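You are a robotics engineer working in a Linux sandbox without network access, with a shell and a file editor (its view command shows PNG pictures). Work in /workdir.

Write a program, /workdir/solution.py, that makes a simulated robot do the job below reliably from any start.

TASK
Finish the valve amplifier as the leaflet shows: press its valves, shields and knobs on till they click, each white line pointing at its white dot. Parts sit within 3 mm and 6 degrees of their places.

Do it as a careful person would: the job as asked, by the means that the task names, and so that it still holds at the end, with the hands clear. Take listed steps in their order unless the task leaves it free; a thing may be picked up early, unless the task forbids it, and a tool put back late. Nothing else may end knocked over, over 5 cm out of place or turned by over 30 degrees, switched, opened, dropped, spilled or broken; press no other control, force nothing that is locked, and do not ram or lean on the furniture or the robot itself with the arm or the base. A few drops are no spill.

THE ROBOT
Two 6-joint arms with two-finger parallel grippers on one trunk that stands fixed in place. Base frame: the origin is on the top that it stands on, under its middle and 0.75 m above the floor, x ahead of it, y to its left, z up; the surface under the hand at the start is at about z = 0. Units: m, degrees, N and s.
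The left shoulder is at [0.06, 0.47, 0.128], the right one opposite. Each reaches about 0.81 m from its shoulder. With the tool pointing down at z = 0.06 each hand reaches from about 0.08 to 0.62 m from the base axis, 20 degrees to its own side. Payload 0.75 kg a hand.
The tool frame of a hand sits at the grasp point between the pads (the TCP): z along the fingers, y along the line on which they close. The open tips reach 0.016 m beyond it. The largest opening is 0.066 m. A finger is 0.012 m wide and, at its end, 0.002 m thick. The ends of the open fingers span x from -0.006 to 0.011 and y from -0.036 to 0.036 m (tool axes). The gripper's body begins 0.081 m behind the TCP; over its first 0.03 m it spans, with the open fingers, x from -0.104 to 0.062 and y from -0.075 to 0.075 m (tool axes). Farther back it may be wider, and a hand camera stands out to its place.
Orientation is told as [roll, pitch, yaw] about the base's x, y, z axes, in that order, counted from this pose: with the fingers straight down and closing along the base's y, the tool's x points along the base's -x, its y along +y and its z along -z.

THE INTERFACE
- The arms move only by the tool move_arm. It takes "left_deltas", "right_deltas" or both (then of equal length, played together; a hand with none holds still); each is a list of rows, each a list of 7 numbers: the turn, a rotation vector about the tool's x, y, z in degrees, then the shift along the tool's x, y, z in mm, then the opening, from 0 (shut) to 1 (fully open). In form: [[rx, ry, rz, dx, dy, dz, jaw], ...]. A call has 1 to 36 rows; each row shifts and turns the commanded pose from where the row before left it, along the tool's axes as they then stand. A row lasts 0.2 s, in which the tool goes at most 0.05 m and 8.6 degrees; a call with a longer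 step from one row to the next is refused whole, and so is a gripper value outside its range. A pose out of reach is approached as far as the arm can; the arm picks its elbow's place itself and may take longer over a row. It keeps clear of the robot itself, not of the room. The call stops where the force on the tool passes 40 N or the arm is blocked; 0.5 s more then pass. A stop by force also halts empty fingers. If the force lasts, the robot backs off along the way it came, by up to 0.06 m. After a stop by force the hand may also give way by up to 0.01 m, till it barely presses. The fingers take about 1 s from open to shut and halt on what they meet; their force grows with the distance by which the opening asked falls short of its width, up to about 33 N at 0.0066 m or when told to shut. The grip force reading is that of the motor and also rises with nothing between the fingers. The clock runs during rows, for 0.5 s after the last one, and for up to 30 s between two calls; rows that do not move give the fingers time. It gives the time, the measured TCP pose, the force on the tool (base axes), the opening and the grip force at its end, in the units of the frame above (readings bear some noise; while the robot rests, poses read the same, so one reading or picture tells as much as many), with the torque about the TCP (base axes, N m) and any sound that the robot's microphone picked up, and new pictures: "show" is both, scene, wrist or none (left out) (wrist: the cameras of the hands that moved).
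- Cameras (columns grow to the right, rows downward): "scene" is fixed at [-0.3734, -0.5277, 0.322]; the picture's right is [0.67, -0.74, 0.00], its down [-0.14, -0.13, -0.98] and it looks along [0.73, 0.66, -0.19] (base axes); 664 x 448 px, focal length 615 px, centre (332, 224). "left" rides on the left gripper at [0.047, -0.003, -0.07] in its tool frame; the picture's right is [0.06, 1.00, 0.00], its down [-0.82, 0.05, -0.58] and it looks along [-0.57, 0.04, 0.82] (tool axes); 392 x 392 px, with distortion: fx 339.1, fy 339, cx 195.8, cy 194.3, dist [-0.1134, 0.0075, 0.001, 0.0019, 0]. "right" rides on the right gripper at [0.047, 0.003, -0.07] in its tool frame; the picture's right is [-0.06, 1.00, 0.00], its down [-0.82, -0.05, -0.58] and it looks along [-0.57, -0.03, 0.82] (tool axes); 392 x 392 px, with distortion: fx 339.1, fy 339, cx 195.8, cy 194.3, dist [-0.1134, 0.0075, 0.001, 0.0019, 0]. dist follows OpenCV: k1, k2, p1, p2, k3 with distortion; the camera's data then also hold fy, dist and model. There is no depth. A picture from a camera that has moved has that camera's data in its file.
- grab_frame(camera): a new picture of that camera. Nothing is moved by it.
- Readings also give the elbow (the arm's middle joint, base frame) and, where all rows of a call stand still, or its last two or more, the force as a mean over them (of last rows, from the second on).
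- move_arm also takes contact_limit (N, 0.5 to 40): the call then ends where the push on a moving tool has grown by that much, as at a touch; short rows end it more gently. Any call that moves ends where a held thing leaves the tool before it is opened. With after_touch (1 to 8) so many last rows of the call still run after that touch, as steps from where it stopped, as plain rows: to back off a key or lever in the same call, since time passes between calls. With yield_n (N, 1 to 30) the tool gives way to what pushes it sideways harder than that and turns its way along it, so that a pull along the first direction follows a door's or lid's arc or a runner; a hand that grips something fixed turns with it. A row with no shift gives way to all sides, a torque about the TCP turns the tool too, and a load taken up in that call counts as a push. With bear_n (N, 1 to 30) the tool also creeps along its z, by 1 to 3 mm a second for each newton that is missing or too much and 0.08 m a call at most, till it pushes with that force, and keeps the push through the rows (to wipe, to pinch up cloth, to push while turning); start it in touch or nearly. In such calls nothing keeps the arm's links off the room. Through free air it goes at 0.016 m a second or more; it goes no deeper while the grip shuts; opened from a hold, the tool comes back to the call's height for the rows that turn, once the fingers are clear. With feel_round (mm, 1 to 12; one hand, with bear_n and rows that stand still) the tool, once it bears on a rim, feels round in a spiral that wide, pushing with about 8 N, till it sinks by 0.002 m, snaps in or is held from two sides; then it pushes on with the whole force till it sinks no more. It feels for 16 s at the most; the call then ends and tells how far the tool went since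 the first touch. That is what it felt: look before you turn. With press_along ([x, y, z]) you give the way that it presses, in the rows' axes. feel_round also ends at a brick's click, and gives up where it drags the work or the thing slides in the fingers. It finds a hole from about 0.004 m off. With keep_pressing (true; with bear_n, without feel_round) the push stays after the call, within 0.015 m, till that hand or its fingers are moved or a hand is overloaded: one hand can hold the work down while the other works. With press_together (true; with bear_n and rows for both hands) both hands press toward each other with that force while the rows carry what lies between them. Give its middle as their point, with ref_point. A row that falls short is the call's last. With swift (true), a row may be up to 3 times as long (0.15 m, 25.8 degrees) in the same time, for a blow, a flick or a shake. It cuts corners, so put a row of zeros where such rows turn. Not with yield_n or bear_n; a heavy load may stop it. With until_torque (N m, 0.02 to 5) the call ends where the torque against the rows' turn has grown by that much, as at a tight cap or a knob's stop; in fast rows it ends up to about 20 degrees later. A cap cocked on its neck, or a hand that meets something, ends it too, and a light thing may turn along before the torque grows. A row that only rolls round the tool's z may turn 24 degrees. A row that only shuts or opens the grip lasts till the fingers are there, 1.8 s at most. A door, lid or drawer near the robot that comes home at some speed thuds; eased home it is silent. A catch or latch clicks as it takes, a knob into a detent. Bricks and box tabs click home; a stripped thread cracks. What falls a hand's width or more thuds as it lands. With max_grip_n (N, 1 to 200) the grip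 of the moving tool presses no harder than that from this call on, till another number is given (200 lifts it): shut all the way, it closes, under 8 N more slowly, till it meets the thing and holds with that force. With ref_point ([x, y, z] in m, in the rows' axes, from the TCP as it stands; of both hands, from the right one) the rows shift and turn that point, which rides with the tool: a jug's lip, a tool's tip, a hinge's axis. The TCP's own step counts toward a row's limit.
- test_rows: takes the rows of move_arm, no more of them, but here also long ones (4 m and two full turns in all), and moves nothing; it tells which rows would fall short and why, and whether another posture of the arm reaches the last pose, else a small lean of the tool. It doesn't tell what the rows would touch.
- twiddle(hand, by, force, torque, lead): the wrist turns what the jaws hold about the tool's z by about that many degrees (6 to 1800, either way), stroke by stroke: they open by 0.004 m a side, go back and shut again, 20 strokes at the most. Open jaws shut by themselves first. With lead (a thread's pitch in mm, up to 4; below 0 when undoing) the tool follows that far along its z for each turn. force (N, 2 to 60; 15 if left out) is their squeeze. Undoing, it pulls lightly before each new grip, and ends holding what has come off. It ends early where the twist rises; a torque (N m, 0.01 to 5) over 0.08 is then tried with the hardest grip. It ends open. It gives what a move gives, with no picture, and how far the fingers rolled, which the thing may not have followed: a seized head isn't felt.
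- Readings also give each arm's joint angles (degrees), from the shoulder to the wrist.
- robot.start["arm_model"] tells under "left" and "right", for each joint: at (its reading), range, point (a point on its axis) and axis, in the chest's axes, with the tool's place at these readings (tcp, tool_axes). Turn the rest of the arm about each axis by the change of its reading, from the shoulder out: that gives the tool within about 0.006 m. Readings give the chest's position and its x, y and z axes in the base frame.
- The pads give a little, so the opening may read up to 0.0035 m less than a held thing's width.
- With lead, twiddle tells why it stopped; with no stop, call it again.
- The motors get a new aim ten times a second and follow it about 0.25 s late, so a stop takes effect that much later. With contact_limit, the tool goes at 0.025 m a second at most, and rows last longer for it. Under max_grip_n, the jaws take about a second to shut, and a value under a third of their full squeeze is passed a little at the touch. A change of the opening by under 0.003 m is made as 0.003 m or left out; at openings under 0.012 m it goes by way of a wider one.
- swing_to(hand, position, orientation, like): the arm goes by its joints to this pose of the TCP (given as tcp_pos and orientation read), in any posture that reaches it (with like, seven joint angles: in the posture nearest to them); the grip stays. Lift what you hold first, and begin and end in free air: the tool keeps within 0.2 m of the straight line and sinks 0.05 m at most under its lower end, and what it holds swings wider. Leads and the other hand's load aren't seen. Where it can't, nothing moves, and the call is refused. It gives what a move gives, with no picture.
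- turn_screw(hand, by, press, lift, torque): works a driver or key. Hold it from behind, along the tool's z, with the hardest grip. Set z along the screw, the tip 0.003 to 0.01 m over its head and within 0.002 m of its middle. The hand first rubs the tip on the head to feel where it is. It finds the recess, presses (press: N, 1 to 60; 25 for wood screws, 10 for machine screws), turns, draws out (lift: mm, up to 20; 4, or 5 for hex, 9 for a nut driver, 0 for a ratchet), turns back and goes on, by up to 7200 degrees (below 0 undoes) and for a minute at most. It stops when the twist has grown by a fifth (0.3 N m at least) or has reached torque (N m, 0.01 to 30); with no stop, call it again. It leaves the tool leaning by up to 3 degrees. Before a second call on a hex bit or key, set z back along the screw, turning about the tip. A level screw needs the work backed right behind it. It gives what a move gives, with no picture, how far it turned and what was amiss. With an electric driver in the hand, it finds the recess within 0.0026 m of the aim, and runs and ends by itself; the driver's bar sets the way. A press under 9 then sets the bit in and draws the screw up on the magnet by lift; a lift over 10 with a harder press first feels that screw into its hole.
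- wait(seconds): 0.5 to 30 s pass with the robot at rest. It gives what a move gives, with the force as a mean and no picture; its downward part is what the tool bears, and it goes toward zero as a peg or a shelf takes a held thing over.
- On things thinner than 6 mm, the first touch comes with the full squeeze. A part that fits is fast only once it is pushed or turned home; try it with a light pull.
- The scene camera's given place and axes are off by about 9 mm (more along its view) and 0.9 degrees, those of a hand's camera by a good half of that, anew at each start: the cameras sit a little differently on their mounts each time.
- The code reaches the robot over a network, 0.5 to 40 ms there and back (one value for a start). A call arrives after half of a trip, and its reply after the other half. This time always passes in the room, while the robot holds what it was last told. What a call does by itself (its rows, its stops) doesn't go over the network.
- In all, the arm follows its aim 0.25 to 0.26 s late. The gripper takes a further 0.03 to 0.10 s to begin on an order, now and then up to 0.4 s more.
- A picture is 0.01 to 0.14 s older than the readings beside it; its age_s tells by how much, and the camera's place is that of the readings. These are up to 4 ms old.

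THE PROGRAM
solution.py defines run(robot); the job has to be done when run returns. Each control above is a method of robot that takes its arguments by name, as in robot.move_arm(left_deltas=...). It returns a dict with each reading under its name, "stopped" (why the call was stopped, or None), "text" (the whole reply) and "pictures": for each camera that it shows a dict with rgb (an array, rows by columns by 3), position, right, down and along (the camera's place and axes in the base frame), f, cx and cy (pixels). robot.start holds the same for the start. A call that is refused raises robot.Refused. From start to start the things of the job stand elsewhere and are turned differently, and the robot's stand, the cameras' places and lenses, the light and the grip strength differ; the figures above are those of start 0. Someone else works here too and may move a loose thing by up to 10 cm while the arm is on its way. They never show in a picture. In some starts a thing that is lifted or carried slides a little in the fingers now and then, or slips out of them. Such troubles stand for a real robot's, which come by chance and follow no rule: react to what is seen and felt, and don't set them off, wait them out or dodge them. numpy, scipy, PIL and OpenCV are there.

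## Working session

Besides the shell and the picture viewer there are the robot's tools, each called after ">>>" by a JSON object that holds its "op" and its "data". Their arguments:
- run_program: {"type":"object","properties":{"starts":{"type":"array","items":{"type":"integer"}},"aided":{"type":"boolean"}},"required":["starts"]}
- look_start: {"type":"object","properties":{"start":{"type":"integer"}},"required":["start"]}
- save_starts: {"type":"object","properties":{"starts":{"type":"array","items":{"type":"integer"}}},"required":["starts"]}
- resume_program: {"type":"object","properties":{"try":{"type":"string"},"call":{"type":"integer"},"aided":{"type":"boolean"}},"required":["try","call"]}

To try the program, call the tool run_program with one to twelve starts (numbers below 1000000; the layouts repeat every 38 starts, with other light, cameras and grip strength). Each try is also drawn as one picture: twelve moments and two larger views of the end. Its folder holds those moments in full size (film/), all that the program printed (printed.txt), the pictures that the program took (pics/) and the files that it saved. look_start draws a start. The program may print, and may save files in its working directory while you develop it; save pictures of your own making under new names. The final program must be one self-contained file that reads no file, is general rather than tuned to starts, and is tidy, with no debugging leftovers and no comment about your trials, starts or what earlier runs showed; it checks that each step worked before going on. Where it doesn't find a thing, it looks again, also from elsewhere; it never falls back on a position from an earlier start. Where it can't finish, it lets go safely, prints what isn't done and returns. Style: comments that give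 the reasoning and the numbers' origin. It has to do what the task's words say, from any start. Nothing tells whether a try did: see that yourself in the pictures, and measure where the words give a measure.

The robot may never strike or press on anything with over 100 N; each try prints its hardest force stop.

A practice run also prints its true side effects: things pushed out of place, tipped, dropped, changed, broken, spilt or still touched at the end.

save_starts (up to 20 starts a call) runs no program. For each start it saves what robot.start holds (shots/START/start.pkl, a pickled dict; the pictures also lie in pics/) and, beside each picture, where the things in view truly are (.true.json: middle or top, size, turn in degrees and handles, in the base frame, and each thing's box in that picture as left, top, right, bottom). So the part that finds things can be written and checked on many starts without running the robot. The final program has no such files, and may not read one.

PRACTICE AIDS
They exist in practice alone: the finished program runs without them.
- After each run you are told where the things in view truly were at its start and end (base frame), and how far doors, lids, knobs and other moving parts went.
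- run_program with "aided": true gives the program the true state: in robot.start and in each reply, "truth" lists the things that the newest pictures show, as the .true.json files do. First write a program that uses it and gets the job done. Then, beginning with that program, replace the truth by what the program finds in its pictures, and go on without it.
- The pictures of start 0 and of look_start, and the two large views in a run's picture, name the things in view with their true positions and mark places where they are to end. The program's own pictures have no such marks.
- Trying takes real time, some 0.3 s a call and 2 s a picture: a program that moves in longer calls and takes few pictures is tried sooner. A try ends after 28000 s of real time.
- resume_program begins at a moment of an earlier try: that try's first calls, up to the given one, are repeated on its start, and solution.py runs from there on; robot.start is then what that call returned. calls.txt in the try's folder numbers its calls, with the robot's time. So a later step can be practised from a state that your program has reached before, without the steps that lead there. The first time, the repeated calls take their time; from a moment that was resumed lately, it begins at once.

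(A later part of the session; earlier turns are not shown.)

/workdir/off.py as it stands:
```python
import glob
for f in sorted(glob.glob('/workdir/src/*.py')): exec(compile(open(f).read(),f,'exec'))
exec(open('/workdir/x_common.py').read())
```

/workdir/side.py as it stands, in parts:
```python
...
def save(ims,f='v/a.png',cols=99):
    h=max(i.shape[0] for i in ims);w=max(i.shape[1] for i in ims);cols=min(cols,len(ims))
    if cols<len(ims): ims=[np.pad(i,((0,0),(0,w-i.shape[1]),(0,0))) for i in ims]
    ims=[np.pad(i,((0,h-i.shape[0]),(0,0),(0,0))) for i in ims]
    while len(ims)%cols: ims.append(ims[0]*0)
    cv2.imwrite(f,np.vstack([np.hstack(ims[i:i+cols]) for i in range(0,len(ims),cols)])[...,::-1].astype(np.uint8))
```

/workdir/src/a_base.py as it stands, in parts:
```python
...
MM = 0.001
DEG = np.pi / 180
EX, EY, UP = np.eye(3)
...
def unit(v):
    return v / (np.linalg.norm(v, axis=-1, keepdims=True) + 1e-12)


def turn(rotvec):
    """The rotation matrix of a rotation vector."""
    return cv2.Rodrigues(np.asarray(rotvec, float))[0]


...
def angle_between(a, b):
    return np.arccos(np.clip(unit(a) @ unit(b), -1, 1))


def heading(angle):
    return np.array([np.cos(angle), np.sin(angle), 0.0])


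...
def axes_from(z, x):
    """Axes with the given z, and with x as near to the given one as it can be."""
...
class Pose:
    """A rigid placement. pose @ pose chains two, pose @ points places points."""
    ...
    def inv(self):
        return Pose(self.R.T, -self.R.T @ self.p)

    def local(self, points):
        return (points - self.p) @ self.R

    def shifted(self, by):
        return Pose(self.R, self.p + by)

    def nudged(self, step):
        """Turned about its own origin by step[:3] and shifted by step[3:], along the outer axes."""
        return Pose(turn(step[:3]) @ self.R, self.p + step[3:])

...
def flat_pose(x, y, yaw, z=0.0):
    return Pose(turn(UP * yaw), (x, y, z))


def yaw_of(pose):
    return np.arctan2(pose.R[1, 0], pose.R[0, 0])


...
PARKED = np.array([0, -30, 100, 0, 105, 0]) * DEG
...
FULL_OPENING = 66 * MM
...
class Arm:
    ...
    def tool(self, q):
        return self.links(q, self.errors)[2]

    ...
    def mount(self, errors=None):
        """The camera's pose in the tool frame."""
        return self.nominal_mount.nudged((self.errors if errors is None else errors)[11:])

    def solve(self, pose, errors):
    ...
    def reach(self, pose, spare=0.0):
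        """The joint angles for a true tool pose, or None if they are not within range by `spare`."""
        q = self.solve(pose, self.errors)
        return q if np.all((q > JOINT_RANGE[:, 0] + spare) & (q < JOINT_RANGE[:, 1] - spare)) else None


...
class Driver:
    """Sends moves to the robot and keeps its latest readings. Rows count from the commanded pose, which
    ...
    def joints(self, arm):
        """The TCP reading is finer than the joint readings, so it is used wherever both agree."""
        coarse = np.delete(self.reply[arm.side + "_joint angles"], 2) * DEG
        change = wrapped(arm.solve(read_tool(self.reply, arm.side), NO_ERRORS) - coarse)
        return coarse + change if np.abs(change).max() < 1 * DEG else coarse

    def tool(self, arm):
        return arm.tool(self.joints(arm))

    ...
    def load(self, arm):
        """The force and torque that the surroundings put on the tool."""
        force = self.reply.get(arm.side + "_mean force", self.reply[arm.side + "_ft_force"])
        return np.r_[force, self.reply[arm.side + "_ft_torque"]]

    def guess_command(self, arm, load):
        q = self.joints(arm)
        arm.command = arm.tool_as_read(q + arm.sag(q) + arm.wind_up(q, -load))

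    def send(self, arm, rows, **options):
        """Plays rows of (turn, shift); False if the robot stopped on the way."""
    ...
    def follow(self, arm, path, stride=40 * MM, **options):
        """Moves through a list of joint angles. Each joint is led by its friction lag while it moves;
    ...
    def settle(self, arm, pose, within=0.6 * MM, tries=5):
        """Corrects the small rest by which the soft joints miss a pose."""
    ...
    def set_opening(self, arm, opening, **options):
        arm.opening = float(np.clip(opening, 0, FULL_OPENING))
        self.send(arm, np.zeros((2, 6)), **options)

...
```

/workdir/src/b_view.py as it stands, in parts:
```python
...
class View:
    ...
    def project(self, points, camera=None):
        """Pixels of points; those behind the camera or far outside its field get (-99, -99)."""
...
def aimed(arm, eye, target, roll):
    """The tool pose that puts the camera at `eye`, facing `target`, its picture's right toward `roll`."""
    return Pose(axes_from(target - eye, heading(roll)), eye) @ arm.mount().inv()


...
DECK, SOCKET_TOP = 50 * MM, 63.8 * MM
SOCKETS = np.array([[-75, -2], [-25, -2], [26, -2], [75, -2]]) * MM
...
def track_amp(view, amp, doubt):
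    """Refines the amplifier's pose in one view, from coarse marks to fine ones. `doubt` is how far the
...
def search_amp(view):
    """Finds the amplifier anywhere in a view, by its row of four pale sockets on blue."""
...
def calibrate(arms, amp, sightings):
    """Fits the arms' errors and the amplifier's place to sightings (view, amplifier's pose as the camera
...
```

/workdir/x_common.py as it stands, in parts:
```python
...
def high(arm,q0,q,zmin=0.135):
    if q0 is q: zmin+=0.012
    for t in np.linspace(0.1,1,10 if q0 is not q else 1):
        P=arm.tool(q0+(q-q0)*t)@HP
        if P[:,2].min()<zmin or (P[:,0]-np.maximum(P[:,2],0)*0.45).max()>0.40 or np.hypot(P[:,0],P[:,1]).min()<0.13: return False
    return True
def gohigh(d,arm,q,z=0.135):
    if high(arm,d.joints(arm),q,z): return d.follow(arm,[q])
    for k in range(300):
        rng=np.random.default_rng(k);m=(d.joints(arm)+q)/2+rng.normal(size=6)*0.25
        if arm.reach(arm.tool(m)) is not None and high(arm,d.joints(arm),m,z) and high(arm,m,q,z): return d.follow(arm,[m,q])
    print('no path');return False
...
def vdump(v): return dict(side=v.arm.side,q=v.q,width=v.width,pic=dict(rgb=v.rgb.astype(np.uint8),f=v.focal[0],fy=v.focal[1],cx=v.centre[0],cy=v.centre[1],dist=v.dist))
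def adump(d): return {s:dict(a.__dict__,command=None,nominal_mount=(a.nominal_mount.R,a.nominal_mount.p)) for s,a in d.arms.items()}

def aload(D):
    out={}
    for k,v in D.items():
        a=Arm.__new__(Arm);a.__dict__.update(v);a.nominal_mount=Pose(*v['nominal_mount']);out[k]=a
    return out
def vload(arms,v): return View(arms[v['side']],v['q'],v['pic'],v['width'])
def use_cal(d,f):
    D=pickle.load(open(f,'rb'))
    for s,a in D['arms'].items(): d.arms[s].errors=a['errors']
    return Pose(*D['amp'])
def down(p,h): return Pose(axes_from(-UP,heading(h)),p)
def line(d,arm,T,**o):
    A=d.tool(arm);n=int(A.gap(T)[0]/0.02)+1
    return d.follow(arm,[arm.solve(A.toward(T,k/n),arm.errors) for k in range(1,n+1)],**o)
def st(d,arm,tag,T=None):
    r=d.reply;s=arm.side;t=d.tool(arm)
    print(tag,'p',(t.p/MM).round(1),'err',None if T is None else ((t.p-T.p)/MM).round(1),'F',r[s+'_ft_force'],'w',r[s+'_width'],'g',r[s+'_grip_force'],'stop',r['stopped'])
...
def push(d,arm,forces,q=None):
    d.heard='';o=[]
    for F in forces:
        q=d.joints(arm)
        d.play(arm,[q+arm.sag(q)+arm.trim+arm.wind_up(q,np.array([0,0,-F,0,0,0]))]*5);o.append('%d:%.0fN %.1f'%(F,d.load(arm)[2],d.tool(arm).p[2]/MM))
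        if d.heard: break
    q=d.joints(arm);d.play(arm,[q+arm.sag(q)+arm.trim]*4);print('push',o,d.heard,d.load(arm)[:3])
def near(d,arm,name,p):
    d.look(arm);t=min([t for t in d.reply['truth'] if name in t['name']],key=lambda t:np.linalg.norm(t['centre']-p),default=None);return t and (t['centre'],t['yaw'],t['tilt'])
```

>>> {"op": "run_program", "data": {"starts": [4], "aided": true}}

```text
start 4: the program ran to its end; ended at 240 s after 148 calls; force stops 0; side effects: none; picture: runs/019_start4/film.png
truly, at the start (base frame, m): valve amplifier middle [0.306, 0.058, 0.051], turned -19.0 degrees; short valve middle [0.26, 0.296, 0.045], turned -90.0 degrees; short valve middle [0.26, 0.234, 0.045], turned -90.0 degrees; tall valve middle [0.33, 0.296, 0.058], turned -90.0 degrees; tall valve middle [0.33, 0.234, 0.058], turned -90.0 degrees; valve shield middle [0.361, -0.161, 0.046], turned -94.0 degrees; valve shield middle [0.356, -0.229, 0.046], turned -94.0 degrees; pointer knob middle [0.237, -0.163, 0.017], turned 163.0 degrees; pointer knob middle [0.297, -0.191, 0.017], turned -94.0 degrees; pointer knob middle [0.205, -0.204, 0.011], turned 89.0 degrees; knob board middle [0.309, -0.192, 0.004], turned -94.0 degrees; valve board middle [0.295, 0.265, 0.012], turned -90.0 degrees; amplifier leaflet middle [0.595, 0.032, 0.133], turned -85.0 degrees; red plug middle [0.262, -0.291, 0.007], turned 90.0 degrees; red patch lead middle [0.392, -0.312, 0.003]; red plug middle [0.262, -0.333, 0.007], turned 90.0 degrees
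truly, at the end (base frame, m): valve amplifier middle [0.306, 0.058, 0.051], turned -19.0 degrees; short valve middle [0.26, 0.296, 0.045], turned -90.0 degrees; short valve middle [0.26, 0.234, 0.045], turned -90.0 degrees; tall valve middle [0.33, 0.296, 0.058], turned -90.0 degrees; tall valve middle [0.33, 0.234, 0.058], turned -90.0 degrees; valve shield middle [0.361, -0.161, 0.046], turned -94.0 degrees; valve shield middle [0.356, -0.229, 0.046], turned -94.0 degrees; pointer knob middle [0.237, -0.163, 0.017], turned 163.0 degrees; pointer knob middle [0.345, -0.019, 0.061], turned -19.0 degrees; pointer knob middle [0.205, -0.204, 0.011], turned 89.0 degrees; knob board middle [0.309, -0.192, 0.004], turned -94.0 degrees; amplifier leaflet middle [0.595, 0.032, 0.133], turned -85.0 degrees; red plug middle [0.262, -0.291, 0.007], turned 90.0 degrees; valve board middle [0.295, 0.265, 0.012], turned -90.0 degrees; orange t-shirt middle [0.384, 0.519, 0.034], its own corners (two of the hem, then the upper outer ends) [[0.464, 0.523, 0.001], [0.393, 0.511, 0.001], [0.331, 0.614, 0.001], [0.438, 0.458, 0.001]], the middle of its top edge [0.304, 0.531, 0.01], 17% lying open; red patch lead middle [0.392, -0.312, 0.003]
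truly, parts that move: synthesizer tune knob turns from 0 (shut) to 270 (open) degrees: 135 at the start, 135 to 135 on the way, 135 at the end; synthesizer speed knob turns from 0 (shut) to 270 (open) degrees: 135 at the start, 135 to 135 on the way, 135 at the end; synthesizer decay knob turns from 0 (shut) to 270 (open) degrees: 135 at the start, 135 to 135 on the way, 135 at the end
at p [ 290.1 -190.4   24.7] err [-0.3 -0.2 -2.3] F [-0.3, -1.1, -1.2] w 0.04 g 0.1 stop None
shut p [ 290.4 -189.6   24.7] err [-0.   0.6 -2.3] F [1.3, 2.5, 0.5] w 0.0195 g 31.3 stop None
([0.296, -0.191, 0.148], -94.0, 0) [ 290.2 -190.3  155.8]
[ 1.   0.7  1.  -0.   1.4  0.1]
(0, 0) 0 above [0.1 0.3 0.8] down [-0.9 -0.8 -8. ] [ 0.  -0.2 -2.2] deep [ -0.7  -1.  -10.8] [1.3 1.  1.3] 0.3  ([0.345, -0.019, 0.063], -19.0, 0)
(1.5, 0) 0 above [ 1.6 -0.3  2.8] down [-0.  -0.2 -3.6] [-3.9 -8.2 -0.8] deep [ -0.6  -0.  -10.6] [-1.5 -4.   1.9] -0.0  ([0.345, -0.018, 0.063], -19.0, 0)
(0, 1.5) 0 above [-0.   2.   3.6] down [ 0.7  3.  -0.7] [0.2 1.4 2.2] felt [ -0.7  -0.7 -10.9] [1.5 3.4 7.7] 87 deep [ -0.6  -0.6 -10.7] [ 3.7  3.5 -0.2] 0.4  ([0.345, -0.018, 0.063], -19.0, 1)
(-2.5, 0) 0 above [-1.5  0.9  5.7] down [-2.6  1.9 -1. ] [0.4 2.7 4.9] felt [ -0.7  -1.3 -10.8] [2.1 3.8 7.5] 114 deep [ -0.5  -1.  -10.7] [-5.4 -9.8 -0.8] 0.1  ([0.345, -0.018, 0.063], -19.0, 2)
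(0, -2.5) 0 above [ 0.3 -1.8  3.2] down [ 0.1 -1.4 -3.4] [ 0.6  1.9 -0.2] felt [ -0.3  -0.6 -10.8] [-0.2  0.6  6.1] 136 deep [ -0.7  -1.2 -10.7] [-1.4 -2.7 -1.2] 0.5  ([0.345, -0.019, 0.063], -19.0, 0)
(2.5, 2.5) 0 above [2.8 2.6 3. ] down [ 2.4  2.4 -1.4] [-0.5  0.1  4. ] felt [ -0.5  -1.  -11. ] [1.2 2.5 8. ] 160 deep [ -0.6  -0.8 -11. ] [1.  1.4 4.2] 0.5  ([0.345, -0.019, 0.063], -19.0, 1)
(0, 0) -12 above [0.8 0.7 3.5] down [-0.7  0.1 -4.1] [-1.5 -3.1 -0.1] deep [ -0.7  -0.2 -10.9] [-4.9 -6.4  2.2] -12.0  ([0.345, -0.018, 0.063], -31.0, 2)
(0, 0) 25 above [-0.2 -0.   2.9] down [-0.1 -0.3 -4.1] [0.2 2.1 7. ] deep [-0.2 -0.5 -4.3] [-1.2 -1.7  9. ] 25.0  ([0.345, -0.018, 0.069], 6.0, 1)
(0, 0) 0 above [-0.3 -0.9  3.2] down [ -0.6  -0.4 -10. ] [6.  9.8 0.4] deep [ -0.7  -0.6 -10.8] [-1.3 -2.7  1.8] -0.0  ([0.345, -0.018, 0.063], -19.0, 2)
push ['5:8N 69.7', '10:8N 69.7', '15:16N 69.4', '20:20N 68.6'] snap [-0.8 -1.3 -5.2]
([0.345, -0.019, 0.061], -19.0, 0)
twist 5 4.8 0.02 ([0.345, -0.019, 0.061], -15.0, 0) snap
twist 10 9.6 -0.02 ([0.345, -0.019, 0.061], -10.0, 0) snap
twist -10 -9.8 0.03 ([0.345, -0.019, 0.061], -27.0, 0) snap
twist 0 -0.4 -0.02 ([0.345, -0.019, 0.061], -19.0, 0) snap
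([0.345, -0.019, 0.061], -19.0, 0)
```

```bash
cd /workdir
cat >> x_common.py <<'E'
def tilted(p,a,phi,flip=1):
    z=-UP*np.cos(phi)+heading(a)*np.sin(phi);return Pose(axes_from(z,-flip*heading(a)),p)
E
cat > e14.py <<'E'
def run(robot):
    d=Driver(robot);amp=use_cal(d,'/workdir/runs/012_start4/cal.pkl');V=[];np.set_printoptions(precision=1)
    G=amp@flat_pose(0.306,0.058,-19*DEG).inv()
    for a in d.arms.values(): d.follow(a,[PARKED])
    def look(tag): V.append(dict(vdump(d.look(arm)),tag=tag))
    arm=d.arms['left']
    for name,xy,zg,k,yaw in(('short',(0.26,0.234),0.055,1,8),('tall',(0.33,0.234),0.081,2,0)):
        p=G@np.r_[xy,zg];T=down(p,np.pi)
        gohigh(d,arm,arm.reach(T.shifted(UP*0.1)));arm.opening=0.046
        line(d,arm,T);d.settle(arm,T);d.set_opening(arm,0);z0=d.tool(arm).p[2]-0.010;st(d,arm,'shut',T)
        line(d,arm,T.shifted(UP*0.11));look(name)
        s=amp@np.r_[SOCKETS[k],SOCKET_TOP];T0=down(s+UP*z0,yaw_of(amp)-np.pi/2+yaw*DEG)
        d.follow(arm,[arm.reach(T0.shifted(UP*0.06))]);A=T0.shifted(UP*0.003);line(d,arm,A);d.settle(arm,A,0.5*MM,8)
        line(d,arm,T0.shifted(-UP*0.005),stride=2*MM);st(d,arm,'down',T0)
        if d.tool(arm).p[2]>T0.p[2]-0.003: d.send(arm,np.zeros((3,6)),bear_n=8,feel_round=4);d.guess_command(arm,d.load(arm));st(d,arm,'felt',T0)
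        line(d,arm,T0.shifted(-UP*0.013),stride=2*MM);push(d,arm,(15,20,24,27,30,33));print(near(d,arm,name,s));T=d.tool(arm)
        if yaw:
            for y in(-16,-8):
                line(d,arm,T.nudged(np.r_[0,0,y*DEG,0,0,0]));print('twist',y,round((yaw_of(d.tool(arm))-yaw_of(T))/DEG,1),d.load(arm)[5].round(2),near(d,arm,name,s),d.heard)
        d.set_opening(arm,0.038);line(d,arm,d.tool(arm).shifted(UP*0.07));print(near(d,arm,name,s))
    gohigh(d,arm,PARKED,0.12)
    arm=d.arms['right'];phi=35*DEG
    p=G@np.array([0.361,-0.161,0.064]);T=tilted(p,50*DEG,phi);T=T.shifted(-T.R[:,2]*0.004)
    gohigh(d,arm,arm.reach(T.shifted(UP*0.1)));arm.opening=0.055
    line(d,arm,T);d.settle(arm,T);look('at');d.set_opening(arm,0);z0=d.tool(arm).p[2]-T.p[2];st(d,arm,'shut',T);look('shut')
    line(d,arm,T.shifted(UP*0.14));look('up')
    s=amp@np.r_[SOCKETS[1],DECK+0.056+z0];T0=tilted(s,71*DEG,phi);T0=T0.shifted(-T0.R[:,2]*0.004);print(arm.reach(T0.shifted(UP*0.085)))
    d.follow(arm,[arm.reach(T0.shifted(UP*0.10))]);look('over')
    for off in[(0,0),(2,0),(0,3),(-4,0),(0,0)]:
        T=T0.shifted(np.r_[off,0]*MM);A=T.shifted(UP*0.075);line(d,arm,A);d.settle(arm,A,0.5*MM,4);o=[]
        if off==(2,0): look('above')
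        for h in(50,25,12,6,0):
            line(d,arm,T.shifted(UP*h*MM),stride=4*MM);o+=[(d.tool(arm).p-T0.p)/MM,round(d.load(arm)[2])]
            if d.tool(arm).p[2]>T.p[2]+(h+3.5)*MM: break
        print(off,*o,d.heard,near(d,arm,'shield',s))
    push(d,arm,(10,15,20,24,27,30,33));print(near(d,arm,'shield',s));look('pressed')
    d.set_opening(arm,0.046);line(d,arm,d.tool(arm).shifted(UP*0.06));look('end');print(near(d,arm,'shield',s))
    pickle.dump(dict(arms=adump(d),amp=(amp.R,amp.p),V=V),open('log.pkl','wb'))
E
cat src/a_base.py src/b_view.py x_common.py e14.py > solution.py
```

```text
(no output)
```

>>> {"op": "run_program", "data": {"starts": [4], "aided": true}}

```text
start 4: the program ran to its end; ended at 206 s after 132 calls; force stops 0; side effects: none; picture: runs/020_start4/film.png
truly, at the start (base frame, m): valve amplifier middle [0.306, 0.058, 0.051], turned -19.0 degrees; short valve middle [0.26, 0.296, 0.045], turned -90.0 degrees; short valve middle [0.26, 0.234, 0.045], turned -90.0 degrees; tall valve middle [0.33, 0.296, 0.058], turned -90.0 degrees; tall valve middle [0.33, 0.234, 0.058], turned -90.0 degrees; valve shield middle [0.361, -0.161, 0.046], turned -94.0 degrees; valve shield middle [0.356, -0.229, 0.046], turned -94.0 degrees; pointer knob middle [0.237, -0.163, 0.017], turned 163.0 degrees; pointer knob middle [0.297, -0.191, 0.017], turned -94.0 degrees; pointer knob middle [0.205, -0.204, 0.011], turned 89.0 degrees; knob board middle [0.309, -0.192, 0.004], turned -94.0 degrees; valve board middle [0.295, 0.265, 0.012], turned -90.0 degrees; amplifier leaflet middle [0.595, 0.032, 0.133], turned -85.0 degrees; red plug middle [0.262, -0.291, 0.007], turned 90.0 degrees; red patch lead middle [0.392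, -0.312, 0.003]; red plug middle [0.262, -0.333, 0.007], turned 90.0 degrees
truly, at the end (base frame, m): valve amplifier middle [0.306, 0.058, 0.051], turned -19.0 degrees; short valve middle [0.259, 0.297, 0.045], turned -91.0 degrees; short valve middle [0.282, 0.065, 0.086], turned -11.0 degrees; tall valve middle [0.329, 0.296, 0.058], turned -91.0 degrees; tall valve middle [0.33, 0.048, 0.099], turned -19.0 degrees; valve shield middle [0.282, 0.065, 0.088], turned -65.0 degrees; valve shield middle [0.356, -0.229, 0.046], turned -94.0 degrees; pointer knob middle [0.237, -0.163, 0.017], turned 163.0 degrees; pointer knob middle [0.297, -0.191, 0.017], turned -94.0 degrees; pointer knob middle [0.205, -0.204, 0.011], turned 89.0 degrees; valve board middle [0.294, 0.266, 0.012], turned -90.0 degrees; knob board middle [0.309, -0.192, 0.004], turned -94.0 degrees; orange t-shirt middle [0.384, 0.519, 0.034], its own corners (two of the hem, then the upper outer ends) [[0.464, 0.523, 0.001], [0.393, 0.511, 0.001], [0.331, 0.614, 0.001], [0.438, 0.458, 0.001]], the middle of its top edge [0.304, 0.531, 0.01], 17% lying open; amplifier leaflet middle [0.595, 0.032, 0.133], turned -85.0 degrees; red plug middle [0.262, -0.291, 0.007], turned 90.0 degrees; red patch lead middle [0.392, -0.312, 0.003]
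truly, parts that move: synthesizer tune knob turns from 0 (shut) to 270 (open) degrees: 135 at the start, 135 to 135 on the way, 135 at the end; synthesizer speed knob turns from 0 (shut) to 270 (open) degrees: 135 at the start, 135 to 135 on the way, 135 at the end; synthesizer decay knob turns from 0 (shut) to 270 (open) degrees: 135 at the start, 135 to 135 on the way, 135 at the end
shut p [254.7 234.3  55.7] err [ 0.3 -0.5  0.7] F [0.4, -1.1, -0.4] w 0.0262 g 31.7 stop None
down p [276.2  65.4 106.3] err [ 0.5  0.4 -3.2] F [1.3, -1.9, 2.5] w 0.0262 g 32.2 stop None
push ['15:14N 97.8', '20:19N 97.7', '24:22N 97.1'] snap [-7.2 13.1 -2.2]
([0.282, 0.065, 0.086], -11.0, 0)
twist -16 -12.6 0.54 ([0.282, 0.065, 0.086], -11.0, 0) snap
twist -8 -10.7 -0.47 ([0.282, 0.065, 0.086], -11.0, 0) snap
([0.282, 0.065, 0.086], -11.0, 0)
shut p [323.8 235.5  80.9] err [-0.6  0.7 -0.1] F [-0.8, 0.5, 0.0] w 0.0269 g 32.3 stop None
down p [324.4  48.4 131.1] err [ 0.5  0.1 -3.6] F [-1.6, 2.9, -1.6] w 0.0269 g 31.8 stop None
push ['15:17N 122.8', '20:22N 122.6', '24:28N 121.7'] snap [-2.6  3.5  0.2]
([0.33, 0.048, 0.099], -19.0, 0)
([0.33, 0.048, 0.099], -19.0, 0)
shut p [ 353.6 -161.1   68.8] err [0.5 1.  1.6] F [1.4, 2.5, 0.1] w 0.0358 g 32.0 stop None
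[ 1.2  0.4  1.3  0.   0.8 -0.1]
(0, 0) [ 1.3 -0.3 51.4] 0 [-0.8 -0.3 25.5] 0 [ 0.6 -0.9 12.9] -2 [-0.7 -1.   6.4] -2 [-0.7 -1.1  2.8] -1 snap ([0.282, 0.064, 0.092], -66.0, 1)
(2, 0) [ 2.5 -1.2 54. ] 2 snap ([0.284, 0.065, 0.144], -66.0, 2)
(0, 3) [ 0.2  3.4 53.5] 2 snap ([0.282, 0.068, 0.143], -66.0, 0)
(-4, 0) [-3.  -0.  53.9] 1 snap ([0.279, 0.065, 0.143], -66.0, 0)
(0, 0) [-0.8 -0.3 52.1] -1 [ 0.1 -0.1 24.9] 0 [-0.2 -0.6 12.2] -1 [-0.   0.2  6.6] -1 [-0.2 -0.5  2.4] 1 snap ([0.282, 0.064, 0.092], -66.0, 1)
push ['10:6N 110.7', '15:14N 110.0', '20:18N 110.0', '24:19N 109.2'] snap [1.8 5.1 1.6]
([0.281, 0.063, 0.088], -65.0, 2)
([0.282, 0.065, 0.088], -65.0, 0)
```

```bash
cd /workdir
cat > e15.py <<'E'
def run(robot):
    d=Driver(robot);amp=use_cal(d,'/workdir/runs/012_start4/cal.pkl');V=[];np.set_printoptions(precision=1)
    for a in d.arms.values(): d.follow(a,[PARKED])
    L,R=d.arms['left'],d.arms['right'];rng=np.random.default_rng(0)
    p=np.array([0.28,-0.16,0.19]);R.opening=0.03
    for zc in(-0.04,-0.17):
        best=None
        for k in range(3000):
            eye=p-UP*zc+np.array([0,0.26 if zc>-0.1 else 0.34,0.0]);T=Pose(axes_from(-EY,turn(EY*rng.uniform(0,6.28))@EX),eye)@L.mount().inv();q=L.reach(T,2*DEG)
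            if q is not None and high(L,q,q) and (best is None or abs(q[3])+abs(q[5])<best[0]): best=(abs(q[3])+abs(q[5]),q)
        if best is None: print('none');continue
        for h in(180,90,0):
            q=R.reach(down(p,h*DEG))
            gohigh(d,R,q);gohigh(d,L,best[1]);v=d.look(L);T=d.tool(R);V.append(dict(vdump(v),T=(T.R,T.p),tag=h))
    pickle.dump(dict(arms=adump(d),amp=(amp.R,amp.p),V=V),open('log.pkl','wb'))
E
cat src/a_base.py src/b_view.py x_common.py e15.py > solution.py
```

```text
(no output)
```

>>> {"op": "run_program", "data": {"starts": [4]}}

```text
start 4: the program ran to its end; ended at 58 s after 22 calls; force stops 0; side effects: none; picture: runs/021_start4/film.png
truly, at the start (base frame, m): valve amplifier middle [0.306, 0.058, 0.051], turned -19.0 degrees; short valve middle [0.26, 0.296, 0.045], turned -90.0 degrees; short valve middle [0.26, 0.234, 0.045], turned -90.0 degrees; tall valve middle [0.33, 0.296, 0.058], turned -90.0 degrees; tall valve middle [0.33, 0.234, 0.058], turned -90.0 degrees; valve shield middle [0.361, -0.161, 0.046], turned -94.0 degrees; valve shield middle [0.356, -0.229, 0.046], turned -94.0 degrees; pointer knob middle [0.237, -0.163, 0.017], turned 163.0 degrees; pointer knob middle [0.297, -0.191, 0.017], turned -94.0 degrees; pointer knob middle [0.205, -0.204, 0.011], turned 89.0 degrees; knob board middle [0.309, -0.192, 0.004], turned -94.0 degrees; valve board middle [0.295, 0.265, 0.012], turned -90.0 degrees; amplifier leaflet middle [0.595, 0.032, 0.133], turned -85.0 degrees; red plug middle [0.262, -0.291, 0.007], turned 90.0 degrees; red patch lead middle [0.392, -0.312, 0.003]; red plug middle [0.262, -0.333, 0.007], turned 90.0 degrees
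truly, at the end (base frame, m): valve amplifier middle [0.306, 0.058, 0.051], turned -19.0 degrees; short valve middle [0.26, 0.296, 0.045], turned -90.0 degrees; short valve middle [0.26, 0.234, 0.045], turned -90.0 degrees; tall valve middle [0.33, 0.296, 0.058], turned -90.0 degrees; tall valve middle [0.33, 0.234, 0.058], turned -90.0 degrees; valve shield middle [0.361, -0.161, 0.046], turned -94.0 degrees; valve shield middle [0.356, -0.229, 0.046], turned -94.0 degrees; pointer knob middle [0.237, -0.163, 0.017], turned 163.0 degrees; pointer knob middle [0.297, -0.191, 0.017], turned -94.0 degrees; pointer knob middle [0.205, -0.204, 0.011], turned 89.0 degrees; knob board middle [0.309, -0.192, 0.004], turned -94.0 degrees; red plug middle [0.262, -0.291, 0.007], turned 90.0 degrees; red plug middle [0.262, -0.333, 0.007], turned 90.0 degrees; red patch lead middle [0.392, -0.312, 0.003]; green plug middle [0.262, -0.374, 0.007], turned 90.0 degrees; green plug middle [0.262, -0.416, 0.007], turned 90.0 degrees
truly, parts that move: synthesizer tune knob turns from 0 (shut) to 270 (open) degrees: 135 at the start, 135 to 135 on the way, 135 at the end; synthesizer speed knob turns from 0 (shut) to 270 (open) degrees: 135 at the start, 135 to 135 on the way, 135 at the end; synthesizer decay knob turns from 0 (shut) to 270 (open) degrees: 135 at the start, 135 to 135 on the way, 135 at the end
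```

```bash
cd /workdir && python3 - <<'E'
exec(open('side.py').read())
D=pickle.load(open('runs/021_start4/log.pkl','rb'));arms=aload(D['arms']);print([v['tag'] for v in D['V']])
ims=[]
def plane(vd,z0,z1,half,sc,off):
    v=vload(arms,vd);T=Pose(*vd['T']);c=T.local(v.camera.p);k=0 if abs(c[1])>abs(c[0]) else 1;print(c)
    zs=np.arange(z0,z1,1/sc);rs=np.arange(-half,half,1/sc);P=np.zeros((len(zs),len(rs),3));P[...,2]=zs[:,None];P[...,k]=rs;P[...,1-k]=off*np.sign(c[1-k])
    im=cv2.remap(v.rgb,v.project(T@(P*MM)).astype(np.float32),None,cv2.INTER_CUBIC).clip(0,255);im=(255*(im/255)**0.7).astype(np.uint8)
    step=10 if sc>3 else 20
    for z in range(z0,z1,step):
        for r in range(-half,half,step): cv2.circle(im,(int((r+half)*sc),int((z-z0)*sc)),1,(255,0,0) if r and z else (0,0,255),-1)
        if z%(2*step)==0: cv2.putText(im,str(z),(0,int((z-z0)*sc)+4),0,0.4,(0,0,255),1)
    return im
V=D['V'];save([plane(V[0],-120,30,70,4.5,20),plane(V[1],-120,30,80,4.5,10)]+[plane(v,-280,20,120,2.2,0) for v in V[3:5]])
E
```

```text
[180, 90, 0, 180, 90, 0]
[ 0.0024  0.2596 -0.0419]
[ 0.2596  0.0005 -0.0422]
[-0.0007  0.3409 -0.1779]
[ 0.3406  0.0007 -0.1744]
```

View /workdir/v/a.png

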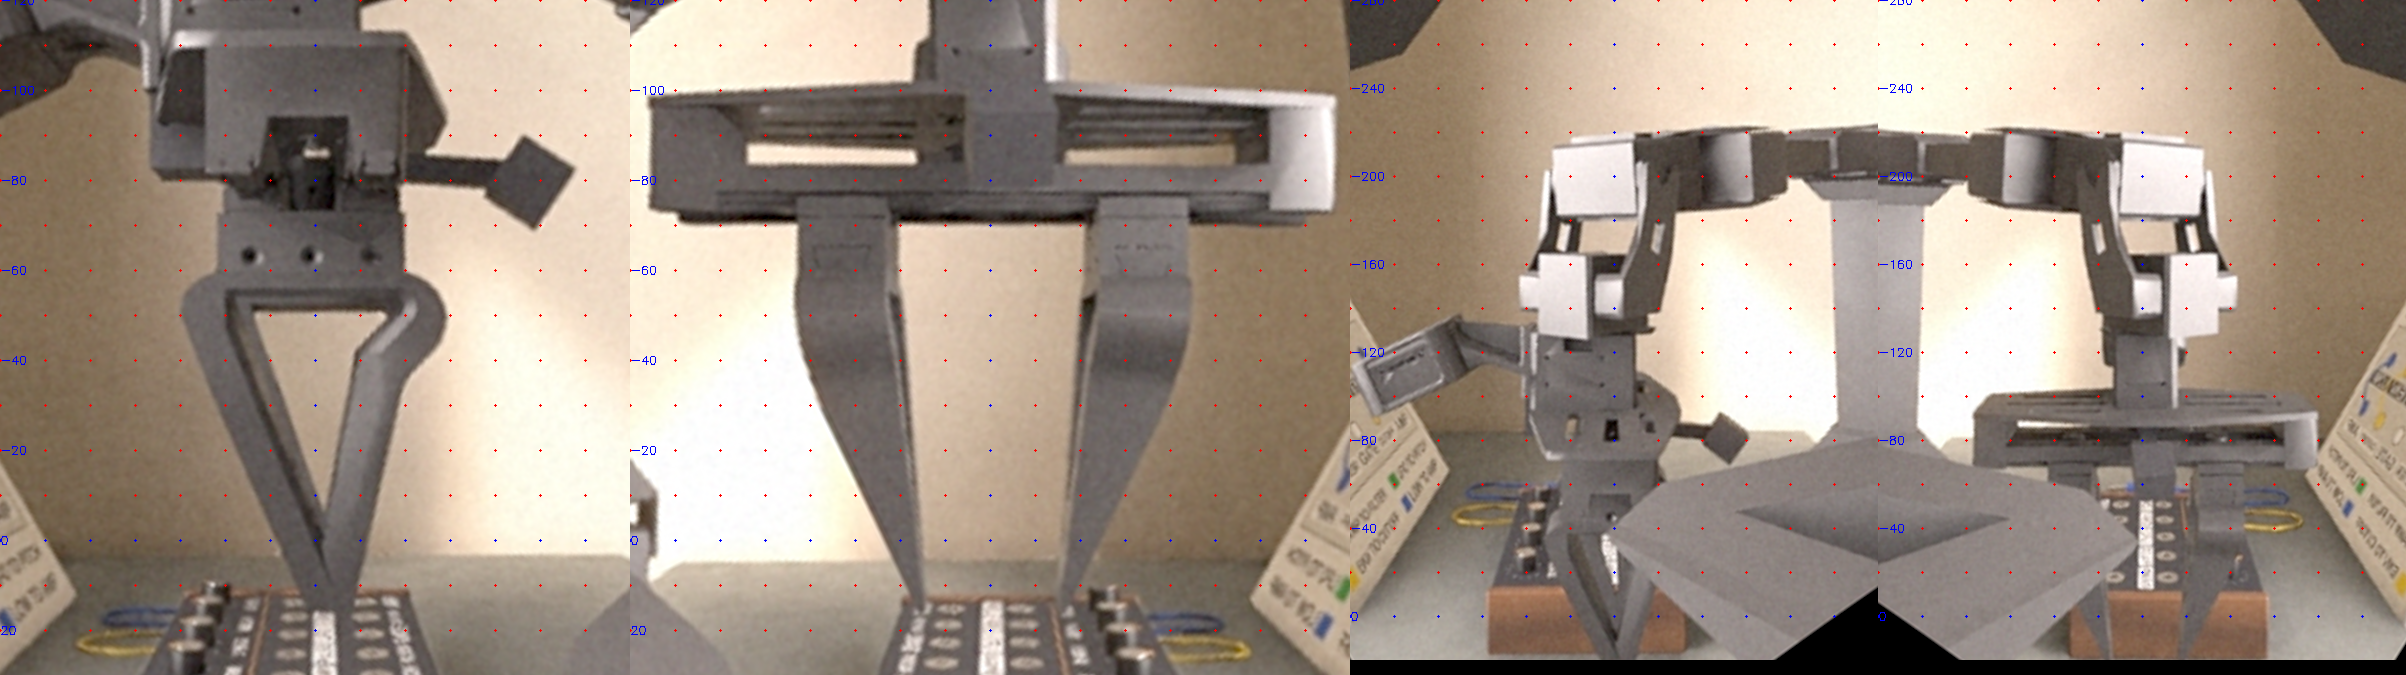

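```bash
cd /workdir
cat > src/c_world.py <<'E'


# --------------------------------------------------------------------------- the things on the table

def outside_by(excess):
    """The signed distance to a box, from how far a point exceeds it along each axis."""
    return np.linalg.norm(np.maximum(excess, 0), axis=-1) + np.minimum(excess.max(-1), 0)


class Box:
    """A box between two corners, given in mm in some frame."""

    def __init__(self, frame, low, high):
        self.pose, self.half = frame @ Pose(p=np.add(low, high) / 2 * MM), np.subtract(high, low) / 2 * MM

    def distance(self, points):
        return outside_by(np.abs(self.pose.local(points)) - self.half)

    def depth(self, origin, rays):
        """How far along each ray the box is met; infinite where it is missed."""
        ends = [(side * self.half - self.pose.local(origin)) / (rays @ self.pose.R + 1e-12) for side in (-1, 1)]
        near, far = np.minimum(*ends).max(-1), np.maximum(*ends).min(-1)
        return np.where((near < far) & (near > 0), near, np.inf)


class Stack:
    """Cylinders (from height, to height, radius), given in mm, round the z axis of some frame."""

    def __init__(self, frame, cylinders):
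        self.pose, self.cylinders = frame, np.array(cylinders) * MM

    def distance(self, points):
        x, y, z = np.moveaxis(self.pose.local(points), -1, 0)
        out = np.hypot(x, y)
        return np.min([outside_by(np.stack([out - r, np.maximum(low - z, z - high)], -1))
                       for low, high, r in self.cylinders], axis=0)


class Scene:
    """What is known to stand on the table. Until the survey has shown better, everything low and
    everything far ahead counts as taken."""

    def __init__(self, arms):
        self.robot = [Stack(Pose(), [(0, 600, 80)])]
        self.robot += [Stack(flat_pose(*arm.shoulder[:2], 0), [(0, 20, 105), (0, 160, 65)]) for arm in arms]
        self.clutter = [Box(Pose(), (-900, -900, 0), (900, 900, 125)), Box(Pose(), (460, -900, 0), (900, 900, 300))]
        self.amp = self.valve_board = self.knob_board = None
        self.parts = []

    def boxes(self):
        """The amplifier's case and transformers, and the two boards."""
        boxes = []
        if self.amp:
            boxes += [Box(self.amp, (-100, -90, 0), (100, 90, 50))]
            boxes += [Box(self.amp, (x - 5.5, -92, 0), (x + 5.5, 92, 52)) for x in (-105.5, 105.5)]
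            boxes += [Box(self.amp, (x - 33, 42, 0), (x + 33, 83, 102)) for x in (-52, 52)]
        return boxes

    def solids(self, without=None):
        return self.robot + self.clutter + self.boxes() + [part.solid() for part in self.parts if part is not without]


def room(solids, points):
    """The distance of each point from the table and from the nearest solid."""
    middle = points.reshape(-1, 3).mean(0)
    reach = np.linalg.norm(points - middle, axis=-1).max() + 60 * MM
    return np.min([points[..., 2]] + [s.distance(points) for s in solids if s.distance(middle) < reach], axis=0)


# --------------------------------------------------------------------------- keeping clear

# A finger's cross-section as the other hand's camera shows it, in mm and tool axes: z, least and
# greatest x, and how far its inner and outer faces lie outside half the opening.
FINGER = np.array([(-70, -21, 19, 6.5, 28), (-48, -28, 28, 5, 28), (-38, -25, 21, 4.5, 26.5),
                   (-20, -18, 16, 3, 18.5), (0, -9, 12, 1, 9), (16, -3, 8, 0, 2.5)]) * MM
# Balls (x, y, z, radius) round the rail, the two cameras and the wrist.
HAND_BALLS = np.array([(x, y, -87, 20) for x in (-10, 12) for y in range(-60, 61, 20)]
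                      + [(47, 0, -80, 16), (-48, 0, -116, 30), (-74, 0, -118, 32), (-98, 0, -112, 32),
                         (-8, 0, -128, 42), (-8, 0, -164, 46), (-8, 0, -200, 46)]) * MM
LINK_RADIUS = 42 * MM
TRANSIT_ROOM = 15 * MM


def finger_skin():
    """Points on the finger that lies toward +y, at no opening; denser toward the tip."""
    points = []
    for z in np.array([16, 13, 9, 4, -2, -9, -17, -26, -37, -48, -60]) * MM:
        least, most, inner, outer = (np.interp(z, FINGER[:, 0], column) for column in FINGER[:, 1:].T)
        points += [(x, y, z) for x in np.linspace(least, most, 3 + int((most - least) / (11 * MM)))
                   for y in (inner, outer)]
        points += [(x, (inner + outer) / 2, z) for x in (least, most) if z < 0]
    return np.array(points)


FINGER_SKIN = finger_skin()


def fingers(opening):
    one = FINGER_SKIN + EY * opening / 2
    return np.vstack([one, one * [1, -1, 1]])


def hand_balls(opening, load=np.zeros((0, 4))):
    """The whole hand with its load as balls in the tool frame; the fingers' have no radius."""
    return np.vstack([np.c_[fingers(opening), np.zeros(2 * len(FINGER_SKIN))], HAND_BALLS, load])


def along(a, b, count):
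    return a + np.linspace(0, 1, count)[:, None] * (b - a)


def arm_room(solids, arm, q, balls):
    """The least room that the hand and forearm have in a posture, also from the arm's own links."""
    elbow, wrist, tool = arm.links(q, arm.errors)
    links = np.vstack([along(arm.shoulder, elbow, 7), along(elbow, wrist, 7)[1:]])
    front = tool @ HAND_BALLS[:-3, :3]
    own = np.linalg.norm(front[:, None] - links[:-1], axis=-1).min(1) - HAND_BALLS[:-3, 3] - 0.6 * LINK_RADIUS
    points, radii = np.vstack([tool @ balls[:, :3], links[6:]]), np.r_[balls[:, 3], [LINK_RADIUS] * 7]
    return min((room(solids, points) - radii).min(), own.min())


def find_route(solids, arm, start, goal, balls, rng):
    """Postures that lead from one to another in free air: straight if that is clear, else by way of
    raised ones. None if there is no such way."""
    ends = [arm_room(solids, arm, q, balls) for q in (start, goal)]
    tips = [arm.tool(q).p for q in (start, goal)]

    def clear(a, b):
        for q in along(a, b, 2 + int(np.abs(b - a).max() / (3 * DEG)))[1:]:
            # Near an end that is itself close to something, the room needed grows with the distance gone.
            gone = np.linalg.norm(arm.tool(q).p - tips, axis=1)
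            if arm_room(solids, arm, q, balls) < min(TRANSIT_ROOM, *(ends + 0.1 * gone - 2 * MM)):
                return False
        return True

    def raised(q, spread):
        pose = arm.tool(q).nudged(np.r_[rng.normal(0, 8 * spread, 3), rng.normal([0, 0, 2 * spread], spread)])
        return arm.solve(pose, arm.errors)

    if clear(start, goal):
        return [goal]
    for attempt in range(300):
        spread = 15 * MM + 0.15 * MM * attempt
        vias = [raised(q, spread) for q in ([(start + goal) / 2], [start, goal], [start], [goal])[attempt % 4]]
        if all(arm.reach(arm.tool(q)) is not None for q in vias):
            if all(clear(a, b) for a, b in zip([start] + vias, vias + [goal])):
                return vias + [goal]
    return None


def viewpoints(solids, arm, start, target, distances, slants, merit, rng):
    """Yields postures that show a target from the given range of distances and of angles off the
    vertical, best first by merit(direction to the eye, posture) less the joints' travel."""
    found = []
    for _ in range(500):
        slant = rng.uniform(*slants) * DEG
        direction = np.sin(slant) * heading(rng.uniform(0, 7)) + np.cos(slant) * UP
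        eye = target + direction * rng.uniform(*distances)
        q = arm.reach(aimed(arm, eye, target, rng.uniform(0, 7)), 3 * DEG)
        if q is not None and abs(q[3]) < 115 * DEG:
            found.append((0.06 * np.abs(q - start).max() - merit(direction, q), len(found), q, eye))
    balls = hand_balls(FULL_OPENING)
    for _, _, q, eye in sorted(found):
        if arm_room(solids, arm, q, balls) > TRANSIT_ROOM:
            yield q, eye
E
cat > e16.py <<'E'
def go(d,sc,arm,q,rng):
    r=find_route(sc.solids(),arm,d.joints(arm),q,hand_balls(arm.opening),rng)
    if r is None: return False
    ok=d.follow(arm,r)
    if not ok: print('STOP',d.reply['stopped'],[l for l in d.reply['text'].split('\n') if 'reach' in l],q/DEG)
    return ok
def shot(d,sc,arm,target,dist,slants,merit,rng):
    for k,(q,eye) in enumerate(viewpoints(sc.solids(),arm,d.joints(arm),np.array(target),dist,slants,merit,rng)):
        if go(d,sc,arm,q,rng): return d.look(arm)
        if k>4: break
    print('no view',arm.side,target)
def apart(dirs): return lambda u,q:min([angle_between(u,w) for w in dirs],default=0)
def run(robot):
    d=Driver(robot);rng=np.random.default_rng(0);sc=Scene(d.arms.values());t0=time.process_time();V=[];TR={}
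    def keep(v,tag):
        if v: V.append(dict(vdump(v),tag=tag))
        for t in d.reply.get('truth',[]): TR[t['name'],tuple(np.round(t['centre'],2))]=t
    for a in d.arms.values(): go(d,sc,a,PARKED,rng)
    amp=None;S=[]
    for arm in d.arms.values():
        if amp is None:
            v=shot(d,sc,arm,(0.3,0.05,0.05),(.3,.36),(0,25),lambda u,q:u[2],rng);amp=search_amp(v);amp=flat_pose(*amp.p[:2],yaw_of(amp))
        Q=[]
        for k in range(9):
            v=shot(d,sc,arm,amp@np.array([0,-0.03,DECK]),(.17,.3),(0,38),lambda u,q:min([np.linalg.norm((q-o)*[2,2,1.5,1,1.3,.6]) for o in Q],default=u[2])-(q[2]<30*DEG),rng)
            if v is None: continue
            Q.append(v.q);a,pl,px=track_amp(v,amp,20*MM);keep(v,'cal')
            if len(pl)<12:
                a=search_amp(v)
                if a is not None: a,pl,px=track_amp(v,a,3*MM)
            if len(pl)>=12: S.append((v,v.camera.inv()@a));amp,m=calibrate(list(d.arms.values()),amp,S)
        go(d,sc,arm,PARKED,rng)
    print('cal',len(S),(np.median(m)/MM).round(2),(m.max()/MM).round(2),round(time.process_time()-t0))
    for arm in d.arms.values():
        s=1 if arm.side=='left' else -1
        def pair(v,tag):
            keep(v,tag)
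            if v is None: return
            for sg in(1,-1):
                q=arm.reach(v.tool.shifted(v.camera.R[:,0]*0.02*sg))
                if q is not None and arm_room(sc.solids(),arm,q,hand_balls(arm.opening))>0.005: d.follow(arm,[q]);keep(d.look(arm),'mate');return
        for x,y in((0.2,0.17),(0.4,0.17),(0.42,0.35),(0.2,0.35)):
            dirs=[]
            for k in range(4):
                t=np.array([x,amp.p[1]+s*y,0.02]);v=shot(d,sc,arm,t,(.28,.34),(0,35),apart(dirs) if k else lambda u,q:4*u[2],rng)
                pair(v,'survey') if k<2 else keep(v,'survey')
                if v: dirs.append(unit(v.camera.p-t))
        for t in((0.35,amp.p[1]+s*0.58,0.04),(0.55,amp.p[1]+s*0.4,0.15),(0.55,amp.p[1]+s*0.12,0.15)):
            pair(shot(d,sc,arm,t,(.3,.4),(45,70),lambda u,q:u@unit(np.array([0.2,amp.p[1]+s*0.2,0.4])-t)*3,rng),'far')
        go(d,sc,arm,PARKED,rng)
    print('survey',round(time.process_time()-t0))
    P=[t for t in TR.values() if t['name'] in('short valve','tall valve','valve shield','pointer knob')];print(len(P))
    for arm in d.arms.values():
        for i,t in enumerate(P):
            if ('valve'==t['name'][-5:])!=(arm.side=='left'): continue
            dirs=[];c=np.array(t['centre'])
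            for k in range(4):
                v=shot(d,sc,arm,c,(.16,.23),(0,48),apart(dirs),rng);keep(v,i)
                if v: dirs.append(unit(v.camera.p-c))
        go(d,sc,arm,PARKED,rng)
    pickle.dump(dict(arms=adump(d),amp=(amp.R,amp.p),V=V,truth=list(TR.values()),P=P),open('data.pkl','wb'))
E
cat src/a_base.py src/b_view.py src/c_world.py x_common.py e16.py > solution.py; df -h /workdir | tail -1
```

```text
/dev/vda        252G  2.0G   80G   3% /
```

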